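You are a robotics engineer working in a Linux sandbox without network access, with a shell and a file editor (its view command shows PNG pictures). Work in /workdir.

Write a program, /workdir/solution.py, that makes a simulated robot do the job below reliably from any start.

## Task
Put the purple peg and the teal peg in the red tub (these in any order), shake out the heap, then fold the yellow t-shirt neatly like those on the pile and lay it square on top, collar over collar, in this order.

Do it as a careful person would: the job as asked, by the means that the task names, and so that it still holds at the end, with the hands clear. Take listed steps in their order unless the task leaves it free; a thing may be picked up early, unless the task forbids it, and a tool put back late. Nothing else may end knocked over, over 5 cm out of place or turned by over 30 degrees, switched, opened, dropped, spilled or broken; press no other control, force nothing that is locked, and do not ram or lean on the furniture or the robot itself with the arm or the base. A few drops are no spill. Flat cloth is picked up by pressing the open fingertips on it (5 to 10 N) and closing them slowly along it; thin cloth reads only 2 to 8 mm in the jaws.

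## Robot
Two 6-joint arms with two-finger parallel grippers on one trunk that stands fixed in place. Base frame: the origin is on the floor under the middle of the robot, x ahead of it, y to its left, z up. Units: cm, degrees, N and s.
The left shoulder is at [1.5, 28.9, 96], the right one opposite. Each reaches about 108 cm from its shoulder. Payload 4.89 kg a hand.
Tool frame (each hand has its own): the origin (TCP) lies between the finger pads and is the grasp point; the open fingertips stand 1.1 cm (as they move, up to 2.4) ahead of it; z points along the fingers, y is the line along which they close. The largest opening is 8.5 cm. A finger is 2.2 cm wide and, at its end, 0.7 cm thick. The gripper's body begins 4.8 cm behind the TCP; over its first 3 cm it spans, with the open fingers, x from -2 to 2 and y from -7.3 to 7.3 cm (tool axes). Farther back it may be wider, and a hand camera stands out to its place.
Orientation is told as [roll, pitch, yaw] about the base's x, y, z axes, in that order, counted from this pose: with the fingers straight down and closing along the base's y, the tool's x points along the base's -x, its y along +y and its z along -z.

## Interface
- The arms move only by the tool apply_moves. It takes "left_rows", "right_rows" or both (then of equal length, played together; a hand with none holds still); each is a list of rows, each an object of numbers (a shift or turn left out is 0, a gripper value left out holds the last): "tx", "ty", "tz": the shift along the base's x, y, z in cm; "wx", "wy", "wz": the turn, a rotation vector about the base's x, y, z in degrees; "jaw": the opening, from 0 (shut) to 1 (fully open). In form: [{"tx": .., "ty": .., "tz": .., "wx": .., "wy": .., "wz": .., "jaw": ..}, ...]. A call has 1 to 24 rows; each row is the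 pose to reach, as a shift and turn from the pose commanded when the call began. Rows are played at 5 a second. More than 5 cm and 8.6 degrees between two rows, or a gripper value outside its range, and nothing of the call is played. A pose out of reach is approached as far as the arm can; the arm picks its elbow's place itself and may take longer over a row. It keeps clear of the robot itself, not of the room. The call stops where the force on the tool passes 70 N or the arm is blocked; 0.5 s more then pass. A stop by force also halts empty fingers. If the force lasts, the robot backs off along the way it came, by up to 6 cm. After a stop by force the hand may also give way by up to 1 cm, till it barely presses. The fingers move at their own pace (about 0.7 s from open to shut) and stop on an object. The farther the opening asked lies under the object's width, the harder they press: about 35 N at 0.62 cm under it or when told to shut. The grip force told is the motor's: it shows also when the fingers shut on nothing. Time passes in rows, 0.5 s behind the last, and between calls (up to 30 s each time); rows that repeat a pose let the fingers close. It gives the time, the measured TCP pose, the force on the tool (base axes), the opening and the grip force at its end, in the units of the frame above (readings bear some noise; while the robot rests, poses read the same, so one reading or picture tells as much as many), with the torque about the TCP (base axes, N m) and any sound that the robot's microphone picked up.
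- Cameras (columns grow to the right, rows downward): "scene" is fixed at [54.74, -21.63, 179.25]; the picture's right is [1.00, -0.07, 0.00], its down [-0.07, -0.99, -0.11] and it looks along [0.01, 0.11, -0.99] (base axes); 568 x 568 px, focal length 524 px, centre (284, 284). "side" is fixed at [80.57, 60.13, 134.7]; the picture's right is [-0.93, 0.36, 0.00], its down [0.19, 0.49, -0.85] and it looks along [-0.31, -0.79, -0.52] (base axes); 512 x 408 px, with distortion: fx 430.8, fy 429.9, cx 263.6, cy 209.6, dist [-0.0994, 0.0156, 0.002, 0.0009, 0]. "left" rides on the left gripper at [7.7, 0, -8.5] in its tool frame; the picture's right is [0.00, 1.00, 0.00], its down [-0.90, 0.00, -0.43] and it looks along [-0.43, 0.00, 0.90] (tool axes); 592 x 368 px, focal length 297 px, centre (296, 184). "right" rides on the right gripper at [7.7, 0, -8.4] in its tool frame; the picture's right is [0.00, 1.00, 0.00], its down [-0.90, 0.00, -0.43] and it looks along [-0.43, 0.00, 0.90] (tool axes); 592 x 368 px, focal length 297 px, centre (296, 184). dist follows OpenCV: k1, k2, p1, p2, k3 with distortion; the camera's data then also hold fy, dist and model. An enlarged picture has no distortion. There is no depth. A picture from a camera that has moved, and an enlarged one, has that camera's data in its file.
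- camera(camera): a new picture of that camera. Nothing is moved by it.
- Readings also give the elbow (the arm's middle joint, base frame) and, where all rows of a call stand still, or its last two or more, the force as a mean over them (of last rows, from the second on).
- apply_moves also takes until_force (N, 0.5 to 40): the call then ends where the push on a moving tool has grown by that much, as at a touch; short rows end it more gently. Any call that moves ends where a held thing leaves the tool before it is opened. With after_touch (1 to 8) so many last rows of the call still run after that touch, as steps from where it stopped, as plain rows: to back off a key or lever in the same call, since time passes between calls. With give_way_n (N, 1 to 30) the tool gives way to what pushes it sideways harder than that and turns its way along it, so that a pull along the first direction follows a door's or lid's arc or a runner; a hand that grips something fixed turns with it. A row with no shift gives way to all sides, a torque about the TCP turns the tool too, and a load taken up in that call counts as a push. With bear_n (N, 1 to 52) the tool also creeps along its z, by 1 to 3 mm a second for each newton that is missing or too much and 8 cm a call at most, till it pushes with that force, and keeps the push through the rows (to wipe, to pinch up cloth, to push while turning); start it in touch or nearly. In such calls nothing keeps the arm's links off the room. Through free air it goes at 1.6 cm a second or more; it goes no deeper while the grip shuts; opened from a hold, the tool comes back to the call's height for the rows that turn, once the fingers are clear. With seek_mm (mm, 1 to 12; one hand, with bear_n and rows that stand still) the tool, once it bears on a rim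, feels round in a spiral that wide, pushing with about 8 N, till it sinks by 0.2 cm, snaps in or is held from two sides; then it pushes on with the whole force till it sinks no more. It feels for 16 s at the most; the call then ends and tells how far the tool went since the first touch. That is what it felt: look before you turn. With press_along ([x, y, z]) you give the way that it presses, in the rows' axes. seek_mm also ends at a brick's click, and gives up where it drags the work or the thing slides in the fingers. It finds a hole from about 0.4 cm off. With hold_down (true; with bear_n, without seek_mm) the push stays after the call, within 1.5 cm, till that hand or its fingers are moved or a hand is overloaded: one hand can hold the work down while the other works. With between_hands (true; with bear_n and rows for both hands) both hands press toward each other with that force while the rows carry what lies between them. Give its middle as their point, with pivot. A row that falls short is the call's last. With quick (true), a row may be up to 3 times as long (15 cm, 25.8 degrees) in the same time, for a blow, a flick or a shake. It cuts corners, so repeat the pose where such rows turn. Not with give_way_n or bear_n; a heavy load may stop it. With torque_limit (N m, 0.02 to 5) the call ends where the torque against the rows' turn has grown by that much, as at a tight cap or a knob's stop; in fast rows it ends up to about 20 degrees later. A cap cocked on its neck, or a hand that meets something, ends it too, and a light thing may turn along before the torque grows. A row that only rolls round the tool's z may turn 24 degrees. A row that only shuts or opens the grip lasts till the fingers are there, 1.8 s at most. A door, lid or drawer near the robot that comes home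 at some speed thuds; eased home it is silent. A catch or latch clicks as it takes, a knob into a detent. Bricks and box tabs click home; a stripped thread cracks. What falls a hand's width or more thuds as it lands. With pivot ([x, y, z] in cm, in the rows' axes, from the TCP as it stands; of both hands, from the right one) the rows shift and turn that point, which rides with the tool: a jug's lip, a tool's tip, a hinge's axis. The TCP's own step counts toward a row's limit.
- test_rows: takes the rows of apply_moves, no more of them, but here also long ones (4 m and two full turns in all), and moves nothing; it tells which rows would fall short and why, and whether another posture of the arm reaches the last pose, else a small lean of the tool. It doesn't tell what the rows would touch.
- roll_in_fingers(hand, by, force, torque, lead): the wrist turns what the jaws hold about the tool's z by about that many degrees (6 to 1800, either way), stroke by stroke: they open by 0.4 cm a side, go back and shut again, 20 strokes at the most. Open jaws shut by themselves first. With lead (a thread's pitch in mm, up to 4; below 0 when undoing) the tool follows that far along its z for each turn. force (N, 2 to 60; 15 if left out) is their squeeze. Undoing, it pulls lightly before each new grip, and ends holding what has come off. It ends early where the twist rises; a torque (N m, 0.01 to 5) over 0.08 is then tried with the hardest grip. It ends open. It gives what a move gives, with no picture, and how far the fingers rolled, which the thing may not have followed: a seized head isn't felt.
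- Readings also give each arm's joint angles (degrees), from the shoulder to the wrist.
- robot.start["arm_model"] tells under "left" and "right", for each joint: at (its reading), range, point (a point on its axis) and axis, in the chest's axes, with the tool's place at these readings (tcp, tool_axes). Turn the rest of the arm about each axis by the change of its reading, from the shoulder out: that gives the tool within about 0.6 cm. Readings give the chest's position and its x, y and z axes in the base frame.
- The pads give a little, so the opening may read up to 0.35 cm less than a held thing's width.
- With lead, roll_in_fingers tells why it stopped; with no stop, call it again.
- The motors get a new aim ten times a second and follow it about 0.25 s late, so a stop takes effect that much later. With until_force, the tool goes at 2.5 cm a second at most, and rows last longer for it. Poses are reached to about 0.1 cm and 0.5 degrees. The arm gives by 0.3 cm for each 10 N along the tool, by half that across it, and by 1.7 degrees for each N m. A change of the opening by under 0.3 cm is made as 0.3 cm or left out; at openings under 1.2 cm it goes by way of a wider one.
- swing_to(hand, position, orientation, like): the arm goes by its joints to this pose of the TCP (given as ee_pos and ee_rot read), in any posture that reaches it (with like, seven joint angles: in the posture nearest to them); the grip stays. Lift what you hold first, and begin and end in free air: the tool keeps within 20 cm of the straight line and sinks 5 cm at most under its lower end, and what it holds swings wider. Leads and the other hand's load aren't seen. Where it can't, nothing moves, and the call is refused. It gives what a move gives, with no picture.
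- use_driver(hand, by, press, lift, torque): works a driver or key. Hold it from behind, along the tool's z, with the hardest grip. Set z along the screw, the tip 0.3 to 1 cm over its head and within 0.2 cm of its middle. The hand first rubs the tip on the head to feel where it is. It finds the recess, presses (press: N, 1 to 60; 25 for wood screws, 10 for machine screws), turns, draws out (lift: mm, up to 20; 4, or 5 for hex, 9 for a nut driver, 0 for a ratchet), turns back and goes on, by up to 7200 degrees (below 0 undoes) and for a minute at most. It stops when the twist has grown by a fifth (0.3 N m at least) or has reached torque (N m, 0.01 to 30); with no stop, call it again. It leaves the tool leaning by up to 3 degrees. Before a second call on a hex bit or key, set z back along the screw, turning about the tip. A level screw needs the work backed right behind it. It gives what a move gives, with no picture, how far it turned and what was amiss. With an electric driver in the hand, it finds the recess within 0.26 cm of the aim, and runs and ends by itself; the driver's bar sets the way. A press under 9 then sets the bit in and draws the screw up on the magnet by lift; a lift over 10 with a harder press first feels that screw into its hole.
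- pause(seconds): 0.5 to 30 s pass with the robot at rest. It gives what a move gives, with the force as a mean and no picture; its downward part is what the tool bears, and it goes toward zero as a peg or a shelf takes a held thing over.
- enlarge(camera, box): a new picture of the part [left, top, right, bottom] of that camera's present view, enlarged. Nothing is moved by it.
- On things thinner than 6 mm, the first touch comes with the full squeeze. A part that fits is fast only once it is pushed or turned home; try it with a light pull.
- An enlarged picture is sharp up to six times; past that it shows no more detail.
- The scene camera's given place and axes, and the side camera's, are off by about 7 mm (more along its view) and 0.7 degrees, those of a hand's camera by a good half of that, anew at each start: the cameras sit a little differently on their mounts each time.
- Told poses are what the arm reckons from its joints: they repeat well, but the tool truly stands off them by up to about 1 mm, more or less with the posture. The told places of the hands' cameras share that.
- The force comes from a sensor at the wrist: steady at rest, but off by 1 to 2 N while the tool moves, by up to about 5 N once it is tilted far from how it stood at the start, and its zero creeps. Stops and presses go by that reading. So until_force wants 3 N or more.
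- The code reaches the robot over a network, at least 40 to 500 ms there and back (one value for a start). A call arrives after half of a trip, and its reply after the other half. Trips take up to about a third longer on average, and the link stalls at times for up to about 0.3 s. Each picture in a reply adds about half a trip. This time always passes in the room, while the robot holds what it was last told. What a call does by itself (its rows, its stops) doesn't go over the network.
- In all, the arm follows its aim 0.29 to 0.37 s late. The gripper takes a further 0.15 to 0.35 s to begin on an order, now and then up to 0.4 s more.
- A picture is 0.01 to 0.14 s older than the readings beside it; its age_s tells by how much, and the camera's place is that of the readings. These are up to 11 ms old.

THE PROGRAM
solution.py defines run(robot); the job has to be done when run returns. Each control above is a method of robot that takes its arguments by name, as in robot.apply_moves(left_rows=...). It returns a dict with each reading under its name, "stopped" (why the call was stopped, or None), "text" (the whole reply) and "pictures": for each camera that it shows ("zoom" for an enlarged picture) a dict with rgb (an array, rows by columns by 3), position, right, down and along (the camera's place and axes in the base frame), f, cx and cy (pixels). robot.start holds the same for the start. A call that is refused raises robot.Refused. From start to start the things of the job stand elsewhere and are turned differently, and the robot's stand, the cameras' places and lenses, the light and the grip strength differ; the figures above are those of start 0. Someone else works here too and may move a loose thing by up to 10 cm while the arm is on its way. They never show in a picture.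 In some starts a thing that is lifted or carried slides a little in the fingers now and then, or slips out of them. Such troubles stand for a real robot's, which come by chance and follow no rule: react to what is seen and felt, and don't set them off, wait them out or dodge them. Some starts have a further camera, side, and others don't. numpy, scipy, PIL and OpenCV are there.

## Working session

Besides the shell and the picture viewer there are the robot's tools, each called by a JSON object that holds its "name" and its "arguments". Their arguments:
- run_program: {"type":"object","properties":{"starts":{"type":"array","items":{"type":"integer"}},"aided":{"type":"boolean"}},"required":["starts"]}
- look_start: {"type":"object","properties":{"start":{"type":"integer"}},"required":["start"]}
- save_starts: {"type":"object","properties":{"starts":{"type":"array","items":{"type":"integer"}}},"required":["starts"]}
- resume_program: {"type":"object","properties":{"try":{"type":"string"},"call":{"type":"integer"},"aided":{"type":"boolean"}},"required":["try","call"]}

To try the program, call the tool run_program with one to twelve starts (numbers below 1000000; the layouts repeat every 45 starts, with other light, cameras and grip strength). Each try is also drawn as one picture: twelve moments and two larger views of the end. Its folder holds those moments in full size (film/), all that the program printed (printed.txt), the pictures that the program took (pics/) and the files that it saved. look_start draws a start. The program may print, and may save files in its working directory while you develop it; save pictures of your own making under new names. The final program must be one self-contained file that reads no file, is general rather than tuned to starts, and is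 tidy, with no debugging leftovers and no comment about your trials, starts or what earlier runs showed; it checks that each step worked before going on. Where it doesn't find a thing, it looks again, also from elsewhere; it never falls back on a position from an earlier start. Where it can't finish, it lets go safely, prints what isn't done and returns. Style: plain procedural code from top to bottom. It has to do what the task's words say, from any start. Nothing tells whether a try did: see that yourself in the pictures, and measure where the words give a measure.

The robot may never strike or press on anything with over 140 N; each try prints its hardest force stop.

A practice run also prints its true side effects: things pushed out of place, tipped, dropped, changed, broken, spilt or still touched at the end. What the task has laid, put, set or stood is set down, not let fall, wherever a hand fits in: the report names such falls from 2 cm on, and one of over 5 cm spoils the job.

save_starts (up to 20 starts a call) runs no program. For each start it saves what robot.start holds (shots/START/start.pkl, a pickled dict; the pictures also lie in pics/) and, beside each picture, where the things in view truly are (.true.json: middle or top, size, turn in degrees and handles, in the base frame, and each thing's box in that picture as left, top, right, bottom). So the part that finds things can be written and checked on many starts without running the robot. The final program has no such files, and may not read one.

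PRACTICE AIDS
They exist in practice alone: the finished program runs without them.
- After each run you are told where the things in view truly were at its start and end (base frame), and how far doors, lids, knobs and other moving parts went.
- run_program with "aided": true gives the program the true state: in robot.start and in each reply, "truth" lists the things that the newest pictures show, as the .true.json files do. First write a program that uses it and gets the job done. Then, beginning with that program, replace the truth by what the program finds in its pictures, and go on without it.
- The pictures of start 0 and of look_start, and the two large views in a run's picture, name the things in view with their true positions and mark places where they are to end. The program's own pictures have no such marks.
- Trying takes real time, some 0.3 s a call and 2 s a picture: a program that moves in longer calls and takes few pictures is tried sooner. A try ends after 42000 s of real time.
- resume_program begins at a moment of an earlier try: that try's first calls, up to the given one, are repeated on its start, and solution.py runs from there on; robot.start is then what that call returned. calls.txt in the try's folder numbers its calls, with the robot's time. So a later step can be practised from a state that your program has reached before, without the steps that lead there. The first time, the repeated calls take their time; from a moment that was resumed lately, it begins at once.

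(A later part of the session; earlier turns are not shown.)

```bash
cd /workdir; cat src/p/3_see.py
```

```text
# ---------------------------------------------------------------- seeing

def tints(rgb):
    """Redness, yellowness and brightness of each pixel, as logarithms relative to the table's wood."""
    level = np.log(cv2.GaussianBlur(rgb.astype(np.float32), (0, 0), 0.7) + 6)
    tint = np.dstack([level[..., 0] - level[..., 1], level[..., 1] - level[..., 2], level[..., 1]])
    wood = (abs(tint[..., 0] - 0.2) < 0.15) & (abs(tint[..., 1] - 0.35) < 0.16) & (tint[..., 2] > 4.6)
    if wood.mean() < 0.01:
        return tint - np.float32([0.17, 0.32, 5.15])
    wood &= tint[..., 1] > np.percentile(tint[wood][:, 1], 80) - 0.08
    return tint - np.median(tint[wood], 0)


def coloured(tint, colour):
    red, yellow, bright = np.moveaxis(tint, -1, 0)
    if colour == "wood":
        return (abs(red) < 0.16) & (yellow > -0.115) & (yellow < 0.25) & (bright > -0.9)
    if colour == "yellow":
        return (abs(red) < 0.25) & (yellow >= 0.25) & (bright > -1.8)
    if colour == "red":
        return (red > 0.36) & (yellow > -0.4) & (bright > -2.2)
    if colour == "purple":
        return (red > 0.0) & (yellow < -0.62) & (bright > -1.8)
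    if colour == "teal":
        return (red < -0.68) & (yellow > -0.48) & (bright > -1.0)
    if colour == "blue":
        return (red < -0.28) & (yellow < -0.42) & (bright > -1.3)
    return (abs(red) < 0.3) & (yellow < -0.15) & (bright > -0.3)


def photograph(hand):
    """A picture from a hand's camera, with its tints. The part that the fingers may hide is blanked."""
    picture = dict(state["robot"].camera(camera=hand)["pictures"][hand])
    keep(hand, picture)  #dev
    picture["tint"] = tints(picture["rgb"])
    rows, columns = np.indices(picture["rgb"].shape[:2])
    between_fingers = (state["reply"][hand + "_width"] / 2 - 1.0) / 10.8
    low = (rows - picture["cy"]) / picture["f"] > 0.13
    picture["tint"][low & (abs(columns - picture["cx"]) / picture["f"] > between_fingers)] = np.nan
    return picture


def from_above(picture, height, every=1):
    """The picture's tints on the map, for things at this height over the table. Unseen cells are NaN."""
    places = MAP[::every, ::every]
    rays = np.dstack([places, np.full(places.shape[:2], state["table"] + height)]) - picture["position"]
    right, down, depth = np.moveaxis(rays @ np.column_stack([picture[axis] for axis in ("right", "down", "along")]), -1, 0)
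    scale = picture["f"] / np.maximum(depth, 1e-3)
    columns, rows = np.clip(picture["cx"] + right * scale, -9, 9999), np.clip(picture["cy"] + down * scale, -9, 9999)
    return cv2.remap(picture["tint"], columns.astype(np.float32), rows.astype(np.float32), cv2.INTER_LINEAR,
                     borderValue=(np.nan,) * 3)


def blurred(layer, radius):
    return cv2.GaussianBlur(layer.astype(np.float32), (0, 0), radius / CELL)


def agreed(views, colour, share=0.5):
    """The cells that have the colour in this share of the views that show them."""
    votes = blurred(sum(coloured(view, colour) for view in views), 0.35)
    return votes > share * blurred(sum(np.isfinite(view[..., 0]) for view in views), 0.35) + 1e-3


def distance_from(mask):
    return cv2.distanceTransform((~mask).astype(np.uint8), cv2.DIST_L2, 5) * CELL


def closed(mask, radius):
    """The mask with its gaps of this radius filled."""
    return distance_from(distance_from(mask) > radius) > radius


def patches(mask, least_area):
    """The mask's connected patches with their holes filled, largest first."""
    contours = cv2.findContours(mask.astype(np.uint8), cv2.RETR_EXTERNAL, cv2.CHAIN_APPROX_SIMPLE)[0]
    contours = [contour for contour in contours if cv2.contourArea(contour) * CELL ** 2 >= least_area]
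    return [cv2.drawContours(np.zeros(mask.shape, np.uint8), [contour], 0, 1, -1) > 0
            for contour in sorted(contours, key=cv2.contourArea, reverse=True)]


def hull(mask):
    corners = cv2.convexHull(cv2.findNonZero(mask.astype(np.uint8)))
    return cv2.fillConvexPoly(np.zeros(mask.shape, np.uint8), corners, 1) > 0


def viewpoints(place, height, direction, slant=25):
    """Options for choose: poses whose camera, at this height, looks at the place along a direction."""
    poses = []
    slants = np.arange(slant, 56, 3.0)
    for each in slants:
        view = pose(place - height * np.tan(np.radians(each)) * heading(direction), height, direction,
                    (each - 16) * heading(direction), FULL_OPENING)
        view[:3] -= tool_axes(view[None])[0] @ [7.7, 0, -8.5 - FINGER_LENGTH]
        poses.append(view)
    return np.array(poses), (slants - slant) / 10


def look(place, height=58):
    """Pictures of the place from both hands."""
    travel(choose({hand: viewpoints(place, height, -33 * SIDE[hand]) for hand in HANDS}))
    return [photograph(hand) for hand in HANDS]


def map_table(pictures):
    """Notes the table top, the room that is free for cloth, and the things that the hands must clear."""
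    views = [from_above(picture, 0) for picture in pictures]
    free = np.any([blurred(coloured(view, "wood") | coloured(view, "yellow"), 0.6) > 0.5 for view in views], 0)
    for shirt in patches(agreed(views, "yellow", 0.3), 60):
        free |= hull(shirt) & (distance_from(shirt) < 3)
    for tub in patches(agreed([from_above(picture, 2.8) for picture in pictures], "red", 0.3), 40):
        free &= ~tub
    largest = patches(free, 500)
    if not largest:
        raise Mishap("the table is not in view")
    state["top"] = hull(largest[0])
    state["room"] = distance_from(~free) - distance_from(free)
    unseen = np.all([np.isnan(view[..., 0]) for view in views], 0)
    things = ~free & (distance_from(unseen | ~state["top"]) > 1.5)
    low = distance_from(agreed(views, "red", 0.3)) < 2.5
    middling = distance_from(agreed(views, "blue", 0.3)) < 6
    state["obstacles"] = [(0.0, distance_from(state["top"]))]
    for height, part in ((3.2, things & low), (4.5, things & middling)):
        found = patches(part, 40)
        if found:
            state["obstacles"].append((height, distance_from(np.any(found, 0))))
    state["elbow room"] = np.full(free.shape, 99.0)
    for tall in patches(things & ~low & ~middling, 40):
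        box = rectangle(cells(tall))
        beyond = abs((MAP - box["middle"]) @ axes_of(box["axis"]).T) - [box["length"] / 2, box["width"] / 2]
        rim = (beyond.max(-1) < RIM_OVERHANG) & (distance_from(tall) < 5)
        state["elbow room"] = np.minimum(state["elbow room"], distance_from(rim))
    state["obstacles"].append((9.0, state["elbow room"]))


def survey():
    """Finds the table, its height by sight and then by touch, and returns the middle of the work."""
    state["table"] = min(state[hand][2] for hand in HANDS) - 28
    travel({hand: np.array([46, 20 * SIDE[hand] - 4, 128, -15 * SIDE[hand], 5, -2 * SIDE[hand], FULL_OPENING])
            for hand in HANDS})
    pictures = [photograph(hand) for hand in HANDS]
    heights, mismatch = np.arange(-22, 22, 0.5), []
    for height in heights:
        first, second = [from_above(picture, height, 3) for picture in pictures]
        both = np.isfinite(first[..., 0] + second[..., 0])
        differ = sum(coloured(first, colour) != coloured(second, colour) for colour in ("wood", "red", "purple", "teal"))
        mismatch.append(differ[both].mean() if both.any() else 9)
    state["table"] += heights[ndimage.gaussian_filter1d(np.array(mismatch), 1.5).argmin()]
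    note("table by sight", state["table"])  #dev
    map_table(pictures)

    bare = np.all([~coloured(from_above(picture, 0), "yellow") for picture in pictures], 0) & (state["room"] > 0)
    ease = np.minimum(distance_from(~bare), 8) - 0.05 * np.linalg.norm(MAP - [65, -10], axis=-1)
    spot = MAP.reshape(-1, 2)[ease.argmax()]
    state["table"] = feel(pose(spot, 4, 0), 9)
    note("table by touch", state["table"], spot)  #dev
    map_table(pictures)
    return pictures


def find_shirt(pictures, height, share=0.5):
    """The shirt's cells on the map and the views that they were taken from."""
    views = [from_above(picture, height) for picture in pictures]
    found = patches(closed(agreed(views, "yellow", share), 0.8), 60)
    if not found:
        raise Mishap("the shirt is not in view")
    state["shirt"] = cells(found[0]).mean(0)
    return found[0], views


def find_folded(pictures, height):
    """The folded shirt's cells, with those of its print, which may lie along its edge."""
    shirt, views = find_shirt(pictures, height)
    near = distance_from(hull(shirt)) < 5
    votes = 0
    for view in views:
        painted = coloured(view, "white") & (view[..., 2] > -0.1) & (state["elbow room"] > 2)
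        cloth = near & (blurred(coloured(view, "yellow") | painted, 0.2) > 0.5)
        votes += sum(patches(closed(cloth, 1.8), 60)[:1])
    return patches(blurred(votes + 0.1 * shirt, 0.5) > len(views) / 2, 60)[0]


def print_area(shirt, views, colours):
    """How many square cm of the shirt show these colours of its print."""
    inside = (distance_from(~hull(shirt)) > 0.8) & (state["elbow room"] > 3)
    return sum((agreed(views, colour, 0.4) & inside).sum() for colour in colours) * CELL ** 2


def measure_shirt(shirt, axis):
    """The frame of a shirt, spread or folded, whose collar lies along about this axis: the middle of its
    lower edge, its axis, the body's width and length, and how far it reaches out to either side."""
    points = cells(shirt)
    low, high = np.percentile(points @ axis, (1, 99))
    high = min(low + 19, high - 3.5)
    edges = [edge_line(points, side * left_of(axis), (low + 2.5) * axis, high * axis) for side in (1, -1)]
    left = unit(edges[0][1] - edges[1][1])
    axis = -left_of(left)
    middle = (edges[0][0] + edges[1][0]) / 2
    width = (edges[0][0] - edges[1][0]) @ left
    origin = middle - np.median(outline(points - middle, -axis, np.linspace(-0.4, 0.4, 9) * width)) * axis
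    length = np.sort(outline(points - origin, axis, np.arange(-8, 9, 2)))[-3]
    return {"origin": origin, "axis": axis, "width": width, "length": length, "middle": origin + length / 2 * axis,
            "sides": [((points - origin) @ (side * left)).max() for side in (1, -1)], "area": len(points) * CELL ** 2}


def find_pile(pictures):
    for picture in pictures:
        found = patches(coloured(from_above(picture, 3), "blue") & (distance_from(state["top"]) < 3), 60)
        if found:
            return {"middle": cells(found[0]).mean(0), "height": 4.0}
    return None


def pile_pictures():
    """Pictures of the pile from two sides."""
    place, pictures = state["pile"]["middle"], []
    for direction in (-42, 42):
        direction += angle_of(place - ARM_FOOT["right"][:2])
        travel({"left": parked("left"), **choose({"right": viewpoints(place, 40, direction)})})
        pictures.append(photograph("right"))
    return pictures


def collar_end(pictures, folded, height):
    """The direction, along the rectangle of a folded shirt, of the end at which its collar shows."""
    brightness = np.nanmean([from_above(picture, height)[..., 2] for picture in pictures] + [MAP[..., 0] * 0], 0)
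    detail = abs(blurred(brightness, 0.25) - blurred(brightness, 0.8))
    along = (MAP - folded["middle"]) @ folded["axis"]
    central = abs((MAP - folded["middle"]) @ left_of(folded["axis"])) < 5.5
    ahead, behind = [detail[central & (abs(end * along - folded["length"] / 2 + 4.7) < 2.3)].mean() for end in (1, -1)]
    note("collar detail", round(ahead, 4), round(behind, 4))  #dev
    return folded["axis"] * (1 if ahead > behind else -1)


def measure_pile(pictures, height):
    """The frame of the pile's top shirt."""
    views = [from_above(picture, height - 1.0) for picture in pictures]
    found = patches(agreed(views, "blue", 0.6) & (distance_from(state["top"]) < 5), 150)
    if not found:
        raise Mishap("the pile is not in view")
    axis = collar_end(pictures, rectangle(cells(found[0])), height - 0.5)
    return {**measure_shirt(found[0], axis), "height": height}


def locate_pile():
    """Looks at the pile until it is found where it was expected. Returns the last pictures."""
    for _ in range(3):
        pictures = pile_pictures()
        before, state["pile"] = state["pile"], measure_pile(pictures, state["pile"]["height"])
        note("pile", state["pile"]); snap("pile")  #dev
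        if np.linalg.norm(state["pile"]["middle"] - before["middle"]) < 5:
            break
    return pictures


def study_pile(pictures):
    """Finds the pile, feels its height and measures its top shirt."""
    state["pile"] = search(find_pile, pictures, "pile")
    pictures = locate_pile()
    spot = state["pile"]["middle"] - 3 * unit(state["pile"]["middle"] - ARM_FOOT["right"][:2])
    height = feel(choose({"right": leaning(pose(spot, 11, 90))})["right"], 10) - state["table"]
    state["pile"] = measure_pile(pictures, height)
    note("pile felt", state["pile"])  #dev
```

```bash
cd /workdir; cat src/p/4_pegs.py; cat src/dev.py; cat src/v15.py; cat build.sh
```

```text
# ---------------------------------------------------------------- the pegs

def find_thing(pictures, colour, height, lengths, widths):
    """The rectangle of a thing of this colour and size on the table, or None."""
    for picture in pictures:
        view = from_above(picture, height)
        mask = coloured(view, colour) & (distance_from(state["top"]) < lengths[0] / 2)
        for shirt in patches(coloured(view, "yellow"), 60):
            mask &= ~hull(shirt)
        for patch in patches(closed(mask, 0.5), 3):
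            thing = rectangle(cells(patch))
            whole = np.isfinite(view[distance_from(patch) < 0.8]).all()
            if whole and lengths[0] < thing["length"] < lengths[1] and widths[0] < thing["width"] < widths[1]:
                return thing
    return None


def find_peg(pictures, colour):
    return find_thing(pictures, colour, 1.0, (6, 11.5), (0.8, 4.5))


def find_tub(pictures):
    return find_thing(pictures, "red", 2.6, (12, 19), (6.5, 13))


def search(finder, pictures, name):
    """What the finder makes of the pictures; failing that, of new ones from all over the table."""
    thing = finder(pictures)
    top = cells(state["top"])
    near = top[np.linalg.norm(top, axis=1) < 105].mean(0)
    for offset in ((0, 0), (-15, 0), (0, -22), (0, 22), (12, -10)):
        if thing is not None:
            break
        thing = finder(look(near + offset, 52))
    if thing is None:
        raise GiveUp("the %s was not found" % name)
    return thing


def in_tub(peg, tub):
    offset = peg["middle"] - tub["middle"]
    return (abs(offset @ tub["axis"]) < tub["length"] / 2 - 2.5
            and abs(offset @ left_of(tub["axis"])) < tub["width"] / 2 - 0.8)


def nearer_hand(place):
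    return min(HANDS, key=lambda hand: np.linalg.norm(place - ARM_FOOT[hand][:2]))


def home_in(hand, thing, finder, height, opening):
    """Hovers over a thing and looks again until it is found right below the hand."""
    other = HANDS[1 - HANDS.index(hand)]
    for _ in range(4):
        wish = pose(thing["middle"], height, wrap(angle_of(thing["axis"]), 180), opening=opening)
        travel({other: parked(other), **choose({hand: leaning(wish)})})
        seen = finder([photograph(hand)])
        if seen is None:
            travel(choose({hand: leaning(pose(thing["middle"] - [8, 0], 32, 0, opening=opening))}))
            seen = finder([photograph(hand)])
            if seen is None:
                break
        elif np.linalg.norm(seen["middle"] - thing["middle"]) < 2.5:
            return seen
        thing = seen
    raise Mishap("a thing is no longer where it was seen")


def put_peg_in_tub(colour, peg, tub, corner):
    hand = nearer_hand(peg["middle"])
    peg = home_in(hand, peg, lambda pictures: find_peg(pictures, colour), 9, 5.5)
    note(colour, peg); snap("peg")  #dev
    yaw = state[hand][3] + wrap(angle_of(peg["axis"]) - state[hand][3], 180)
    grasp = shifted(choose({hand: pitched(peg["middle"], [yaw], 5.5)})[hand], up=0.3)
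    move({hand: shifted(grasp, up=2.5)})
    if play(rows_through([{hand: grasp}], 1.0), until_force=8):
        raise Mishap("the fingers came down on something")
    move({hand: shifted(grasp, opening=1.3)})
    move({hand: shifted(state[hand], up=8)})
    if not 1.4 < state["reply"][hand + "_width"] < 2.4:
        raise Mishap("the peg is not in the fingers")

    tub = home_in(hand, tub, find_tub, 19, 1.3)
    note("tub", tub); snap("tub")  #dev
    axis = tub["axis"] * np.sign(tub["axis"] @ heading(state[hand][3]))
    spot = tub["middle"] + corner * (1.5 * left_of(axis) + 1.8 * axis)
    over = pose(spot, 4.5, state[hand][3] + wrap(angle_of(axis) - state[hand][3]), opening=1.3)
    move({hand: over})
    play(rows_through([{hand: shifted(over, up=-3.8)}], 1.0), until_force=5)
    if state[hand][2] - state["table"] > 3.0:
        raise Mishap("the peg does not go into the tub")
    move({hand: shifted(state[hand], opening=2.6)})
    move({hand: shifted(over, up=14.5, opening=2.6)})
    return [photograph(hand)]


def put_pegs_in_tub(pictures):
    tub = search(find_tub, pictures, "red tub")
    pegs = {colour: search(lambda new: find_peg(new, colour), pictures, colour + " peg") for colour in ("purple", "teal")}
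    for _ in range(6):
        outside = [colour for colour in pegs if not in_tub(pegs[colour], tub)]
        if not outside:
            return
        for colour in outside:
            try:
                put_peg_in_tub(colour, pegs[colour], tub, 1 if colour == "purple" else -1)
            except Mishap as mishap:
                note("MISHAP", mishap)  #dev
                let_go()
                break
        pictures = look(np.mean([tub["middle"]] * 2 + [peg["middle"] for peg in pegs.values()], 0), 52)
        tub = search(find_tub, pictures, "red tub")
        pegs = {colour: search(lambda new: find_peg(new, colour), pictures, colour + " peg") for colour in pegs}
        note("pegs", [in_tub(peg, tub) for peg in pegs.values()]); snap("pegs")  #dev
    raise GiveUp("a peg would not go into the tub")




# ---- development hooks
import os, time, pickle, sys
_LOG = open('log.txt', 'a'); _D = {'pics': [], 'n': 0, 't0': time.time(), 'truth': None}
np.set_printoptions(precision=1, suppress=True, linewidth=250)
def _fmt(x):
    if isinstance(x, dict): return '{' + ' '.join('%s:%s' % (k, _fmt(v)) for k, v in x.items() if k != 'cells') + '}'
    if isinstance(x, (list, tuple)): return '[' + ' '.join(_fmt(v) for v in x) + ']'
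    if isinstance(x, (float, np.floating)): return '%.4g' % x
    if isinstance(x, np.ndarray) and x.shape == (2,) and abs(np.linalg.norm(x) - 1) < 1e-3: return '<%.1f>' % angle_of(x)
    return str(x)
def note(*a): _LOG.write(' '.join(_fmt(x) for x in a) + '\n'); _LOG.flush()
def _caller():
    f = sys._getframe(2); names = []
    while f and len(names) < 2:
        if f.f_code.co_name not in ('play', 'move', 'choose', 'with_leans', '<listcomp>', '<dictcomp>'): names.append(f.f_code.co_name)
        f = f.f_back
    return '<'.join(names)
def brief(r, n, options):
    extra = [l for l in r['text'].split('\n') if l and not l.startswith(('clock', 'left_', 'right_', 'chest')) and 'joints allow' not in l]
    note('  .', _caller(), 'n%d' % n, options or '', 'clk', r['clock'], 'real %.0f' % (time.time() - _D['t0']),
         *['| %s F%s w%.2f' % (measured_pose(h, state[h][3])[:6], np.array(r[h + '_contact_force']), r[h + '_width']) for h in HANDS], r['stopped'] or '', extra or '')
def tight(options, balls, strains, best):
    o = overlap(*[balls[h][best[h]][None] for h in HANDS])[0]; s = [strains[h][best[h]] for h in HANDS]
    if o > 0.3 or max(s) > 0.3: note('  TIGHT', _caller(), 'overlap', o, 'strain', s, *[options[h][0][best[h]] for h in HANDS])
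class _Spy:
    def __init__(s, robot): s.r = robot; s.Refused = robot.Refused
    def __getattr__(s, k): return getattr(s.r, k)
    def camera(s, camera):
        r = s.r.camera(camera=camera)
        if r.get('truth'): _D['truth'] = {**(_D['truth'] or {}), **{t['name']: t for t in r['truth']}}
        return r
def keep(cam, picture): _D['pics'] = _D['pics'][-3:] + [(cam, dict(picture), state['reply'].get(cam + '_width'))]
def snap(tag, mask=None, n=2):
    _D['n'] += 1; t = (_D['truth'] or {}).get('yellow t-shirt')
    if t and tag not in ('peg', 'tub', 'pegs', 'pile'): note('TRUTH', tag, {k: v for k, v in t.items() if k not in ('name', 'box', 'corners')})
    pickle.dump({'pics': _D['pics'][-n:], 'truth': _D['truth'], 'mask': None if mask is None else np.packbits(mask), 'table': state['table'],
                 'hands': {h: state[h] for h in HANDS}, 'pile': {k: v for k, v in state.get('pile', {}).items() if k != 'cells'}}, open('%02d_%s.pkl' % (_D['n'], tag), 'wb'))
def _shots(tag, cams):
    _D['truth'] = {k: v for k, v in (_D['truth'] or {}).items() if k != 'yellow t-shirt'}
    for c in cams: keep(c, state['robot'].camera(camera=c)['pictures'][c])
    snap(tag, n=len(cams))
def hand_shots(tag, hands):
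    if tag in SHOTS: _shots(tag + 'H', list(hands))
def fixed_shots(tag):
    if tag in SHOTS: _shots(tag + 'F', [c for c in ('side', 'scene') if c in state['robot'].start['pictures']][:2])
SHOTS = ('trouble',)
def start_number(): return int(os.getcwd().split('start')[-1].split('_')[0])
def variant():
    state['robot'] = _Spy(state['robot'])
    v = VARIANTS.get(start_number(), {}); globals().update(v); note('variant', v)
_find_site = find_site
def find_site(footprint, reached, angles, wish):
    o, a = _find_site(footprint, reached, angles, wish); _D['n'] += 1
    im = np.dstack([np.clip(state['room'] * 20 + 128, 0, 255).astype('u1')] * 3); im[state['room'] < 0, 2] = 0
    for h, d in state["obstacles"][-1:]: im[abs(d) < 0.3] = (255, 0, 255)
    for p in o + np.array(footprint) @ np.array([a, left_of(a)]): cv2.circle(im, tuple(int(v) for v in ((p - MAP_CORNER) / CELL)[::-1]), 2, (0, 0, 255), -1)
    cv2.imwrite('%02d_site.png' % _D['n'], np.rot90(im)); return o, a
FORCE_REDO = 0
PAUSES = (24, 15, 8, 3.5)
def drag_shot(left):
    if not PAUSES: return
    try:
        _D['truth'] = {}; R = state['robot']; keep('right', R.camera(camera='right')['pictures']['right'])
        p = _D.get('leftcam') or R.camera(camera='left')['pictures']['left']; _D['leftcam'] = p
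        r = np.r_[state['pile']['middle'] + 5 * state['pile']['axis'], 81] - p['position']; z = r @ p['along']
        u, v, k = p['cx'] + p['f'] * (r @ p['right']) / z, p['cy'] + p['f'] * (r @ p['down']) / z, p['f'] / z
        e = R.enlarge(camera='left', box=[int(max(u - 27 * k, 0)), int(max(v - 17 * k, 0)), int(min(u + 27 * k, 591)), int(min(v + 17 * k, 367))])
        keep('zoom', e['pictures']['zoom']); _D['truth'].update({t['name']: t for t in e.get('truth') or []})
        b = _D['truth'].get('folded blue t-shirt'); note('DRAG', left, state['right'], b and (b['centre'], b['yaw'])); snap('drag')
    except Exception as error: note('SHOT FAILED', repr(error))
def drag_shots(goals):
    if not PAUSES: return goals
    P = np.array([g['right'][:2] for g in goals]); rest = np.r_[np.cumsum(np.linalg.norm(np.diff(P, axis=0), axis=1)[::-1])[::-1], 0]
    d = angle_of(state['pile']['middle'] - [58, 30]); view = pose((58, 30), 30, d, 40 * heading(d), state['left'][6]); was = state['left']
    done = 0
    for left in PAUSES:
        k = min(int(abs(rest - left).argmin()) + 1, len(goals) - 1); part = [dict(g) for g in goals[done:k]]
        if not part: continue
        if not done:
            for i, g in enumerate(part): g['left'] = was + (view - was) * (i + 1) / len(part)
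            note('view tightness', tightness(rows_through(part)))
        move(*part, pace=3.0); drag_shot(rest[k - 1]); done = k
    return goals[done:]
VARIANTS = {n: dict(DRAG_LIFT=l, DRAG_DESCENT=d, FORCE_REDO=int(n in (229, 239))) for n, l, d in [
    (229, 8., 1.6), (230, 8., .8), (233, 10., 1.6), (238, 10., .8), (239, 12., 1.6), (236, 12., .8),
    (20, 8., .8), (21, 10., 1.6), (22, 12., .8), (23, 8., 1.6), (24, 10., .8), (25, 12., 1.6)]}
#!/bin/bash
# build.sh dev [variants.py] | final
cd /workdir
if [ "$1" = final ]; then cat src/p/*.py | grep -v '#dev$' > solution.py
else (cat src/p/*.py src/dev.py; if [ -n "$2" ]; then cat "$2"; else echo 'VARIANTS = {}'; fi) > solution.py; fi
python3 -c "import ast;ast.parse(open('/workdir/solution.py').read())"; wc -l solution.py
```

```bash
cd /workdir; sed -n 1,270p src/p/5_cloth.py
```

```text
# ---------------------------------------------------------------- pinching cloth

def pinch(places, across, opening, turn, follows, height, steps):
    """Presses each hand's open fingertips on the cloth at its place and shuts them along a direction, in so
    many steps. Each hand shifts by its follow as it shuts, and it can turn on by turn afterwards."""
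    square = wrap(angle_of(across) - 90, 180)
    yaws = {hand: [yaw + twist for yaw in (square, square - 180, square + 180)
                   if abs(yaw) < 140 and abs(yaw + turn + 20 * SIDE[hand]) < 148
                   for twist in (0, -10, 10, -20, 20, -30, 30, -40, 40)] for hand in places}
    if len(places) == 1:
        travel({hand: parked(hand) for hand in HANDS if hand not in places})
    poses = choose({hand: pitched(place, yaws[hand] or [square], opening) for hand, place in places.items()})
    down, rows = {}, {}
    for hand in poses:
        down[hand], shut = shifted(poses[hand], up=height), shifted(poses[hand], follows[hand], height, 0.0)
        down[hand][:3] += finger_shortening(opening) * tool_axes(down[hand][None])[0, :, 2]
        rows[hand] = np.vstack([np.linspace(down[hand], shifted(shut, opening=1.4), steps + 1)[1:], shut])
    travel({hand: shifted(down[hand], up=2.4) for hand in down})
    if play(rows_through([down], 0.9)) or any(state["reply"][hand + "_contact_force"][2] > 28 for hand in down):
        state["elbow room"] -= 1.0
        raise Missed("the fingers came down on something")
    if play(rows) or not hold_cloth(down):
        raise Missed("the fingers caught no cloth")
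    hand_shots("pinch", down)  #dev


def pinch_edge(grips, across, turn=0.0, opening=EDGE_OPENING, height=0.0):
    """Pinches the shirt's edge at each hand's grip. The outer finger sweeps the edge toward the inner one."""
    inward = {hand: across * np.sign((state["shirt"] - grips[hand]) @ across) for hand in grips}
    pinch({hand: grips[hand] + (opening / 2 - EDGE_CLEARANCE) * inward[hand] for hand in grips}, across, opening, turn,
          {hand: EDGE_FOLLOW * opening / 2 * inward[hand] for hand in grips}, height, 4)


def release(aways, opening=3.5):
    """Opens the jaws and draws each hand off the cloth in its direction."""
    move({hand: shifted(state[hand], opening=opening) for hand in aways})
    move(*with_leans([{hand: shifted(state[hand], share * aways[hand], up) for hand in aways}
                      for share, up in ((1, 0.3), (1.3, 5))]), pace=2.5)


def lowered(poses, height):
    return {hand: shifted(high, up=min(state["table"] + height - high[2], 0)) for hand, high in poses.items()}


def let_go():
    """Lowers whatever the hands hold to the table, opens them and lifts them clear."""
    holding = [hand for hand in HANDS if holds(hand)]
    if any(state[hand][2] > state["table"] + 18 for hand in holding):
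        for hand in HANDS:
            if hand not in holding:
                play(rows_through([{hand: shifted(state[hand], up=3)}, {hand: parked(hand)}]))
        room = np.minimum(state["room"], 16) - 0.15 * np.linalg.norm(MAP - [70, -5], axis=-1)
        state["shirt"] = MAP.reshape(-1, 2)[room.argmax()]
        across = state["shirt"] - np.mean([state[hand][:2] for hand in holding], 0)
        over = {hand: shifted(state[hand], across) for hand in holding}
        play(rows_through(with_leans([over, lowered(over, 10)]), 3.0))
    if any(state[hand][2] > state["table"] + 3 for hand in holding):
        play(rows_through(with_leans([lowered({hand: state[hand] for hand in holding}, 2)]), 1.0), until_force=5)
    shut = [hand for hand in HANDS if state[hand][6] < 1.4]
    if shut:
        play(rows_through([{hand: shifted(state[hand], opening=4.0) for hand in shut}]))
    play(rows_through([raised({hand: state[hand] for hand in HANDS})]))


def persist(step, *arguments):
    """Runs a step that begins with a look at the shirt, and runs it again after a missed pinch."""
    for _ in range(2):
        try:
            return step(*arguments)
        except Missed as missed:
            note("MISSED", missed)  #dev
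            let_go()
    return step(*arguments)


def see_shirt(height, share=0.5):
    return find_shirt(look(state["shirt"]), height, share)


# ---------------------------------------------------------------- shaking out

def find_site(footprint, reached, angles, wish):
    """The place and direction on the table at which a footprint has room and the hands reach their
    points. All are given as (ahead, to the left); reached lists (hand, point, radius)."""
    origins = MAP[::4, ::4].reshape(-1, 2)
    origins = origins[np.linalg.norm(origins - wish, axis=1) < 30]
    best = (np.inf, None, None)
    for angle in angles:
        frame = axes_of(heading(angle))
        room = map_value(state["room"], origins[:, None] + footprint @ frame).min(1)
        cost = np.maximum(2.0 - room, 0) ** 2 + 0.04 * np.linalg.norm(origins - wish, axis=1) + abs(angle - angles[0]) / 10
        for hand, point, radius in reached:
            places = origins + point @ frame
            cost += np.maximum(np.linalg.norm(places - ARM_FOOT[hand][:2], axis=1) - radius, 0) ** 2 / 30
            cost += np.maximum(ELBOW_ROOM - map_value(state["elbow room"], places), 0) ** 2 / 8
        if cost.min() < best[0]:
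            best = (cost.min(), origins[cost.argmin()], frame[0])
    note("site", best[0], best[1], angle_of(best[2]))  #dev
    return best[1:]


def covering(profile):
    """Points all over a symmetric shape, given as (ahead, half width) pairs."""
    stations, halves = np.transpose(profile)
    return np.array([(ahead, share * np.interp(ahead, stations, halves))
                     for ahead in np.union1d(stations, np.arange(stations[0], stations[-1], 3))
                     for share in np.linspace(-1, 1, 11)])


def pair(middle, axis, span, height, yaws, lean=0.0):
    """Poses for two hands that hold an edge square to the axis."""
    return {hand: pose(middle + SIDE[hand] * span / 2 * left_of(axis), height, yaws[hand], lean * axis) for hand in HANDS}


def hand_span():
    return np.linalg.norm(state["left"][:2] - state["right"][:2])


def hand_turn(places, axis):
    """By how much the line between the hands must turn to lie square to the axis."""
    return wrap(angle_of(left_of(axis)) - angle_of(places["left"][:2] - places["right"][:2]))


def draw_taut(goal):
    """Moves the hands toward a goal until the cloth between them pulls."""
    check_grip(HANDS)
    play(rows_through([goal], 0.5), until_force=3)
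    check_grip(HANDS)


def hang_and_shake(middle, axis, drop, loose, widest):
    """Lifts the pinched shirt clear of the table, draws it taut between the hands and shakes it.
    Returns the hands' yaws."""
    start, span = (state["left"][:2] + state["right"][:2]) / 2, hand_span()
    turn = hand_turn(state, axis)
    loose = max(loose, span - 1)
    widest = max(widest, loose + 3)
    wishes = []
    for share, rise in ((0, 0.25), (0.15, 0.55), (0.4, 0.8), (0.7, 1)):
        wishes.append(pair(start + share * (middle - start), heading(angle_of(axis) - (1 - share) * turn),
                           span + share * (loose - span), rise * (drop + 3),
                           {hand: state[hand][3] + share * turn for hand in HANDS}))
    yaws = {hand: state[hand][3] + turn for hand in HANDS}
    *goals, highest = with_leans(wishes + [pair(middle, axis, widest, drop + 14, yaws)])
    taut = {hand: shifted(highest[hand], up=-11) for hand in HANDS}
    move(*goals, {hand: shifted(taut[hand], -SIDE[hand] * (widest - loose) / 2 * left_of(axis)) for hand in HANDS})
    draw_taut(taut)
    high, = with_leans([{hand: shifted(state[hand], up=11) for hand in HANDS}])
    if play({hand: np.repeat([high[hand], state[hand]] * 2, (2, 2, 2, 4), 0) for hand in HANDS}, quick=True):
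        raise Mishap("the shake was cut short")
    check_grip(HANDS)
    fixed_shots("hang")  #dev
    return yaws


def pinch_heap(points, axis):
    """Pinches a heap at the two ends of its longest span, for holding it square to the axis."""
    angle = max(range(-135, 45, 3), key=lambda each: np.ptp(points @ heading(each)))
    places = {}
    for hand in HANDS:
        end = farthest(points, -SIDE[hand] * heading(angle))
        places[hand] = points[np.linalg.norm(points - end, axis=1) < 5].mean(0)
    note("ends", places)  #dev
    pinch(places, left_of(heading(angle)), HEAP_OPENING, hand_turn(places, axis), dict.fromkeys(HANDS, (0, 0)), 0.2, 0)


def pinch_sleeves(points, frame, axis):
    """Pinches a spread shirt by its sleeves, for holding it square to the axis."""
    upper = points[(points - frame["origin"]) @ frame["axis"] > 0.55 * frame["length"]]
    grips = {hand: farthest(upper, (-0.3, SIDE[hand]) @ axes_of(frame["axis"])) for hand in HANDS}
    note("sleeves", grips)  #dev
    pinch_edge(grips, left_of(frame["axis"]), hand_turn(grips, axis))


def shake_by_ends(frame):
    """Takes the heap by its ends, or a shirt with a known frame by its sleeves, shakes it and lays it down
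    sideways. Returns the direction of the free edge."""
    shirt = see_shirt(0.5, 0.85)[0]
    snap("heap", shirt)  #dev
    start = SLEEVE_DROP - 3
    origin, axis = find_site(covering([(3, 10), (10, 15), (start - 8, 16.5), (start - 0.5, 16.5)]),
                             [("right", (start, -21), 98), ("right", (0, -20), 96), ("left", (0, 20), 78)],
                             [90, 86, 82, 94], state["shirt"] - [2, 19])
    if frame:
        pinch_sleeves(cells(shirt), frame, axis)
    else:
        pinch_heap(cells(shirt), axis)
    yaws = hang_and_shake(origin + start * axis, axis, SLEEVE_DROP, 0 if frame else 32, 44)
    move(*with_leans([pair(origin + ahead * axis, axis, hand_span() - slack, height, yaws)
                      for ahead, height, slack in ((start - 5, SLEEVE_DROP - 8, 0.5), (10, 10.5, 1), (0, 2.0, 2))]), pace=3.5)
    release(dict.fromkeys(HANDS, -0.5 * axis), 5.0)
    state["shirt"] = origin + 12 * axis
    return axis


def shake_by_hem(outward):
    """Takes the shirt by the corners of the hem that lies outward, shakes it and swings it out face down,
    with the hem toward the robot. Returns the direction of the collar."""
    shirt, views = see_shirt(0.5)
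    snap("lay1", shirt)  #dev
    note("print", *[print_area(shirt, views, (colour,)) for colour in ("red", "teal", "blue", "white")])  #dev
    face_up = print_area(shirt, views, ("teal", "white")) > 1.5 * print_area(shirt, views, ("red",)) + 3
    corners = [farthest(cells(shirt), heading(angle_of(outward) + turn)) for turn in (38, -38)]
    along = unit(corners[0] - corners[1])
    grips = dict(zip(HANDS if face_up else HANDS[::-1], (corners[0] - 1.5 * along, corners[1] + 1.5 * along)))
    hem, axis = find_site(covering([(-2.5, 8), (-0.5, 16), (2, 17), (6, 16), (19, 15.5), (24, 19), (30, 23), (36, 23), (41, 10)]),
                          [(hand, (ahead, aside * SIDE[hand]), 97) for hand in HANDS
                           for ahead, aside in ((SWING_REACH, 14), (32, 20), (3, 15.5))],
                          [0, -4, 4, -8, 8, -12, 12, -16, 16], state["shirt"] - [20, -7])
    note("hem", corners, face_up)  #dev
    pinch_edge(grips, left_of(along), hand_turn(grips, axis))
    yaws = hang_and_shake(hem + (SWING_REACH - 26) * axis, axis, HEM_DROP, 24, 32)

    far, landed = with_leans([pair(hem + SWING_REACH * axis, axis, hand_span(), HEM_DROP + 5.5, yaws, 15),
                              pair(hem + EDGE_BITE * axis, axis, hand_span() - 1, 1.3, yaws, 20)])
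    move({hand: shifted(far[hand], -26 * axis, -3) for hand in HANDS})
    rows = {}
    for hand in HANDS:
        throw = [shifted(far[hand], back * axis, up) for back, up in ((-18, -2), (-8, -1), (0, 0), (-1, -7), (-4, -14))]
        rows[hand] = np.vstack([throw, np.linspace(throw[-1], landed[hand], 10)[1:]])
    note("swing", far, landed, [arm_balls(hand, rows[hand])[1].max() for hand in HANDS])  #dev
    if play(rows, quick=True):
        raise Mishap("the swing was cut short")
    check_grip(HANDS)
    release(dict.fromkeys(HANDS, -1.5 * axis))
    state["shirt"] = hem + 20 * axis
    return axis


def lies_flat(shirt, frame):
    """Whether the body has its full length, and its full width all the way up from the hem."""
    points, left, stations = cells(shirt) - frame["origin"], left_of(frame["axis"]), np.arange(2.5, 20, 2.5)
    widths = outline(points, left, -stations) + outline(points, -left, stations)
    note("widths", widths)  #dev
    return widths.min() > 0.63 * frame["length"] and frame["length"] > 1.2 * frame["width"]


def shake_out():
    """Shakes the shirt out until it lies flat and face down. Returns its cells and its frame."""
    frame = None
    for _ in range(4):
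        try:
            axis = persist(shake_by_hem, persist(shake_by_ends, frame))
            shirt, views = see_shirt(0.5)
            frame = measure_shirt(shirt, axis)
            note("frame", frame); snap("lay2", shirt)  #dev
            if _ < FORCE_REDO: continue  #dev
            if lies_flat(shirt, frame) and print_area(shirt, views, ("teal", "white")) < 15:
                return shirt, frame
        except Mishap as mishap:
            note("MISHAP", mishap)  #dev
            let_go()
            frame = None
    raise GiveUp("the shirt would not lie flat")


# ---------------------------------------------------------------- folding

def carry_over(grips, line, outward, rests):
    """Carries the edge that was pinched at the grips in an arch across a line, to rest at each hand's height."""
    wishes = []
    for angle in (35, 70, 105, 145, 180):
        wish, share = {}, angle / 180
        for hand, grip in grips.items():
            radius = max((grip - line) @ outward - EDGE_BITE, 1.0)
            beyond = (state[hand][:2] - line) @ outward
            slack = np.interp(radius, (4, 10), (-0.5, 0.6))
            aside = radius * heading(angle)[0] + (beyond - radius) * max(1 - 2 * share, 0) + slack * share
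            wish[hand] = pose(within_reach(hand, state[hand][:2] + (aside - beyond) * outward),
                              FOLD_ARCH * radius * heading(angle)[1] + rests[hand] * min(1.6 * share + 0.3, 1),
```

```bash
cd /workdir; sed -n 270,500p src/p/5_cloth.py
```

```text
                              FOLD_ARCH * radius * heading(angle)[1] + rests[hand] * min(1.6 * share + 0.3, 1),
                              state[hand][3], FOLD_LEAN * share * outward)
        wishes.append(wish)
    move(*with_leans(wishes), pace=3.0)
    check_grip(grips)
    hand_shots("fold", grips)  #dev
    release(dict.fromkeys(grips, -3.0 * outward), 3.0)


def side_grips(shirt, frame, far_hand, outward):
    """Where to take a side of the shirt: its sleeve by the far hand, and by the other hand near the hem,
    where there is room."""
    points = cells(shirt)
    ahead = (points - frame["origin"]) @ frame["axis"]
    edge = np.array([farthest(points[abs(ahead - station) < 0.6], outward) for station in np.arange(2.4, 6)])
    low = edge[np.minimum(map_value(state["elbow room"], edge), ELBOW_ROOM).argmax()]
    sleeve = farthest(points[ahead > frame["length"] / 2], unit(outward + 0.3 * frame["axis"])) - 0.5 * frame["axis"]
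    return {hand: sleeve if hand == far_hand else low for hand in HANDS}


def fold_side(shirt, frame, far_hand, line, outward, layers):
    """Folds what lies beyond a line in across it. Returns the shirt's cells afterwards."""
    for attempts_left in range(4, -1, -1):
        grips = side_grips(shirt, frame, far_hand, outward)
        grips = {hand: grip for hand, grip in grips.items() if (grip - line) @ outward > 2.2}
        note("side", far_hand, grips, line, outward)  #dev
        if not grips:
            return shirt
        if not attempts_left:
            raise Mishap("a side of the shirt would not fold in")
        try:
            pinch_edge(grips, outward)
            carry_over(grips, line, outward, {hand: 1.3 + 0.5 * layers if hand == far_hand else 1.6 for hand in grips})
        except Mishap as missed:
            note("MISSED", missed)  #dev
            let_go()
        shirt = see_shirt(0.7)[0]
        snap("side", shirt)  #dev


def fold_sides(shirt, frame):
    """Folds both sides in, to the width of the pile. Returns the shirt's cells afterwards."""
    width = state["pile"]["width"] + WIDTH_MARGIN
    axis, left = frame["axis"], left_of(frame["axis"])
    line = frame["origin"] + (width / 2 - TAPER) * left
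    shirt = fold_side(shirt, frame, "left", line, unit(left - (TAPER + COLLAR_SHIFT) / frame["length"] * axis), 1)
    edge, left = edge_line(cells(shirt), left, frame["origin"] + 3 * axis, frame["origin"] + (frame["length"] - 5) * axis)
    note("first edge", (edge - frame["origin"]) @ left_of(axis), angle_of(left), width)  #dev
    return fold_side(shirt, frame, "right", edge - (width - TAPER) * left, -unit(left + 2 * TAPER / frame["length"] * axis), 2)


def end_grip(shirt, frame, side, inset=2.1):
    """The point of a folded shirt's lower edge just inside its left (1) or right (-1) corner."""
    points = cells(shirt) - frame["origin"]
    corner = np.median(outline(points, side * left_of(frame["axis"]), -side * np.arange(3, 8)))
    aside = side * (corner - inset)
    reach = outline(points, -frame["axis"], [-aside])[0]
    return frame["origin"] + np.array([-reach, aside]) @ axes_of(frame["axis"])


def fold_hem_up(shirt, axis):
    """Folds the hem up toward the collar, to the length of the pile. If the collar lies too far off, the
    shirt is first drawn nearer."""
    for _ in range(3):
        strip = measure_shirt(shirt, axis)
        note("strip", strip)  #dev
        axis = strip["axis"]
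        grips = {hand: end_grip(shirt, strip, SIDE[hand]) for hand in HANDS}
        half = strip["length"] - state["pile"]["length"] - LENGTH_MARGIN
        try:
            pinch_edge(grips, axis)
        except Missed as missed:
            note("MISSED", missed)  #dev
            let_go()
            shirt = see_shirt(0.7)[0]
            continue
        nearer = max(np.linalg.norm(grips[hand] + (2 * half - EDGE_BITE) * axis - ARM_FOOT[hand][:2]) for hand in HANDS) - 99
        note("nearer", nearer)  #dev
        if nearer > 2.5:
            move(*with_leans([{hand: shifted(state[hand], -back * axis, 6) for hand in HANDS} for back in (0, nearer - 2.2)]),
                 pace=2.5)
            grips = {hand: grips[hand] - nearer * axis for hand in HANDS}
        line = (grips["left"] + grips["right"]) / 2 + half * axis
        carry_over(grips, line, -axis, dict.fromkeys(HANDS, 2.8))
        state["shirt"] = line + 11 * axis
        return axis
    raise Mishap("the hem would not fold up")


# ---------------------------------------------------------------- stacking

def see_folded(axis, front_up):
    """The cells and the frame of the folded shirt on the table."""
    pictures = look(state["shirt"], 50)
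    shirt = find_folded(pictures, 1.2)
    folded = measure_shirt(shirt, axis)
    note("bundle", folded); snap("bundle", shirt)  #dev
    if any(abs(folded[size] - state["pile"][size]) > 5.5 for size in ("width", "length")):
        raise GiveUp("the folded shirt has not the size of those on the pile")
    if front_up and print_area(shirt, [from_above(picture, 1.2) for picture in pictures], ("red", "white")) < 5:
        raise GiveUp("the folded shirt does not lie front up")
    return shirt, folded


def turn_over(axis):
    """Lifts the folded shirt by the corners of its last fold and lays it down front up, turned so that one
    of these corners points toward the pile. Returns the new direction of the collar."""
    shirt, folded = see_folded(axis, front_up=False)
    axis, length = folded["axis"], folded["length"]
    edge, facing = find_site(covering([(-2, 10), (length + FLIP_DRAG, 10)]),
                             [("left", (3, -6.5), 91), ("right", (3, 6.5), 88), ("right", (length - 4, 6.5), 88)],
                             [125, 130, 135, 140, 145], state["pile"]["middle"] + [-18, 34])
    turn = wrap(angle_of(-facing) - angle_of(axis))
    pinch_edge({hand: end_grip(shirt, folded, SIDE[hand]) for hand in HANDS}, axis, turn, FOLD_OPENING, 0.15)
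    start, span = (state["left"][:2] + state["right"][:2]) / 2, hand_span() + 0.3
    yaws = {hand: state[hand][3] for hand in HANDS}
    wishes = [pair(start + ahead * axis, axis, span, height, yaws) for ahead, height in ((1, 7), (4, 17), (4, length + 4))]
    across = edge + (length + FLIP_DRAG + 1) * facing - start - 4 * axis
    wishes += [pair(start + 4 * axis + share * across, heading(angle_of(axis) + share * turn), span, length + 4,
                    {hand: yaws[hand] + share * turn for hand in HANDS}, -share * FLIP_LEAN) for share in (0.33, 0.67, 1)]
    wishes += [pair(edge + ahead * facing, -facing, span, height, {hand: yaws[hand] + turn for hand in HANDS}, -FLIP_LEAN)
               for ahead, height in ((length / 2 + FLIP_DRAG + 1, length / 2 + 2.5), (FLIP_DRAG + 4, 4), (3, 1.6))]
    goals = with_leans(wishes)
    note("flip", turn, goals[5], goals[-1])  #dev
    move(*goals[:6], pace=3.0)
    check_grip(HANDS)
    fixed_shots("flip")  #dev
    move(*goals[6:], pace=2.2)
    check_grip(HANDS)
    release(dict.fromkeys(HANDS, -2.5 * facing), 3.5)
    state["shirt"] = edge + length / 2 * facing
    return facing


def drag_path(start, first, goal, last, trail):
    """A way for a pinched corner from start to goal along which the cloth, trailing behind it by a length,
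    swings from the first heading to the last. Returns its places and the cloth's heading at each."""
    ends = start - trail * first, goal - trail * last
    pulls = np.linalg.norm(goal - start) * np.linspace(0.1, 0.8, 12)
    share = np.linspace(0, 1, 49)[:, None]
    paths = []
    for out in pulls:
        for into in pulls:
            second, third = ends[0] + out * first, ends[1] - into * last
            near = (1 - share) ** 2 * ends[0] + 2 * share * (1 - share) * second + share ** 2 * third
            far = (1 - share) ** 2 * second + 2 * share * (1 - share) * third + share ** 2 * ends[1]
            paths.append(within_reach("right", near + share * (far - near) + trail * unit(far - near)))
    paths = np.array(paths)
    headings = np.tile(first, paths.shape[:2] + (1,))
    for step in range(1, len(share)):
        headings[:, step] = unit(paths[:, step] - paths[:, step - 1] + trail * headings[:, step - 1])
    slant = np.degrees(np.arccos(np.clip((unit(np.diff(paths, axis=1)) * headings[:, 1:]).sum(-1), -1, 1)))
    miss = np.degrees(np.linalg.norm(headings[:, -1] - last, axis=1))
    reach = np.linalg.norm(paths - ARM_FOOT["right"][:2], axis=-1).max(1)
    best = (miss ** 2 / 4 + (slant.max(1) / 15) ** 2 + slant[:, -8:].mean(1) / 10 + np.maximum(reach - 100, 0) / 5).argmin()
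    note("path miss", miss[best], "slant", slant[best].max(), slant[best, -1], "reach", reach[best])  #dev
    return paths[best, 2::2], np.degrees(np.unwrap(np.arctan2(headings[best, :, 1], headings[best, :, 0])))[2::2]


def draw_onto_pile(axis):
    """Pinches the right corner of the last fold and draws the shirt by it, flat, up onto the pile."""
    shirt, folded = see_folded(axis, front_up=True)
    axis, pile = folded["axis"], state["pile"]
    for inset in np.arange(2.3, 5.5, 0.5):
        grip = end_grip(shirt, folded, -1, inset)
        corner = axes_of(axis) @ (grip - folded["middle"]) + [FOLD_OPENING - EDGE_CLEARANCE - 0.3, 0]
        goal = pile["middle"] + (corner - [0.6, 0]) @ axes_of(pile["axis"])
        if np.linalg.norm(goal - ARM_FOOT["right"][:2]) < MAX_REACH:
            break
    note("inset", inset)  #dev
    pinch_edge({"right": grip}, axis, wrap(angle_of(pile["axis"]) - angle_of(axis)), FOLD_OPENING, 0.15)
    held = state["right"]
    first, last = [unit(corner) @ axes_of(each) for each in (axis, pile["axis"])]
    trail = (corner @ corner + DRAG_SPREAD ** 2) / np.linalg.norm(corner)
    note("drag", corner, goal, trail)  #dev
    wishes = [{"right": shifted(held, up=1.5)}]
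    for place, angle in zip(*drag_path(held[:2], first, goal, last, trail)):
        outside = (abs(axes_of(pile["axis"]) @ (place - pile["middle"])) - [pile["length"] / 2, pile["width"] / 2]).max()
        height = min(np.interp(outside, (6, 9 + DRAG_LIFT), (pile["height"] + DRAG_LIFT, 5)),
                     pile["height"] + 1.6 + DRAG_DESCENT * np.linalg.norm(goal - place))
        wishes.append({"right": pose(place, height, held[3] + wrap(angle - angle_of(first)), -15 * heading(angle))})
    goals = with_leans(wishes)
    note("goals", goals[12], goals[18], goals[-1])  #dev
    goals = drag_shots(goals)  #dev
    move(*goals, pace=3.0)
    drag_shot(0)  #dev
    check_grip(["right"])
    release({"right": 2.0 * last}, 4.0)


def see_stacked():
    pile = state["pile"]
    shirt = find_folded(pile_pictures(), pile["height"] + 1.2)
    laid = measure_shirt(shirt, pile["axis"])
    note("laid", laid, "off", axes_of(pile["axis"]) @ (laid["middle"] - pile["middle"])); snap("laid", shirt)  #dev
    return laid


def stack_shirt(axis):
    axis = persist(turn_over, axis)
    locate_pile()
    persist(draw_onto_pile, axis)
    see_stacked()


def run(robot):
    state.clear()
    state.update(robot=robot, reply=robot.start, obstacles=[])
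    variant()  #dev
    state.update({hand: measured_pose(hand, 0) for hand in HANDS})
    left_to_do = ["put the pegs in the tub", "shake out the heap", "fold the t-shirt", "lay it on the pile"]
    try:
        pictures = survey()
        snap("survey")  #dev
        put_pegs_in_tub(pictures)
        left_to_do.pop(0)
        study_pile(pictures)
        find_shirt(pictures, 2.0)
        map_table(pictures + look(state["shirt"] - [8, 0]))
        shirt, frame = shake_out()
        left_to_do.pop(0)
        axis = fold_hem_up(fold_sides(shirt, frame), frame["axis"])
        left_to_do.pop(0)
        stack_shirt(axis)
        left_to_do.pop(0)
    except (Mishap, GiveUp, robot.Refused) as trouble:
        note("TROUBLE", trouble); fixed_shots("trouble")  #dev
        let_go()
        print("Not done: %s (%s)." % (", ".join(left_to_do), trouble))
```

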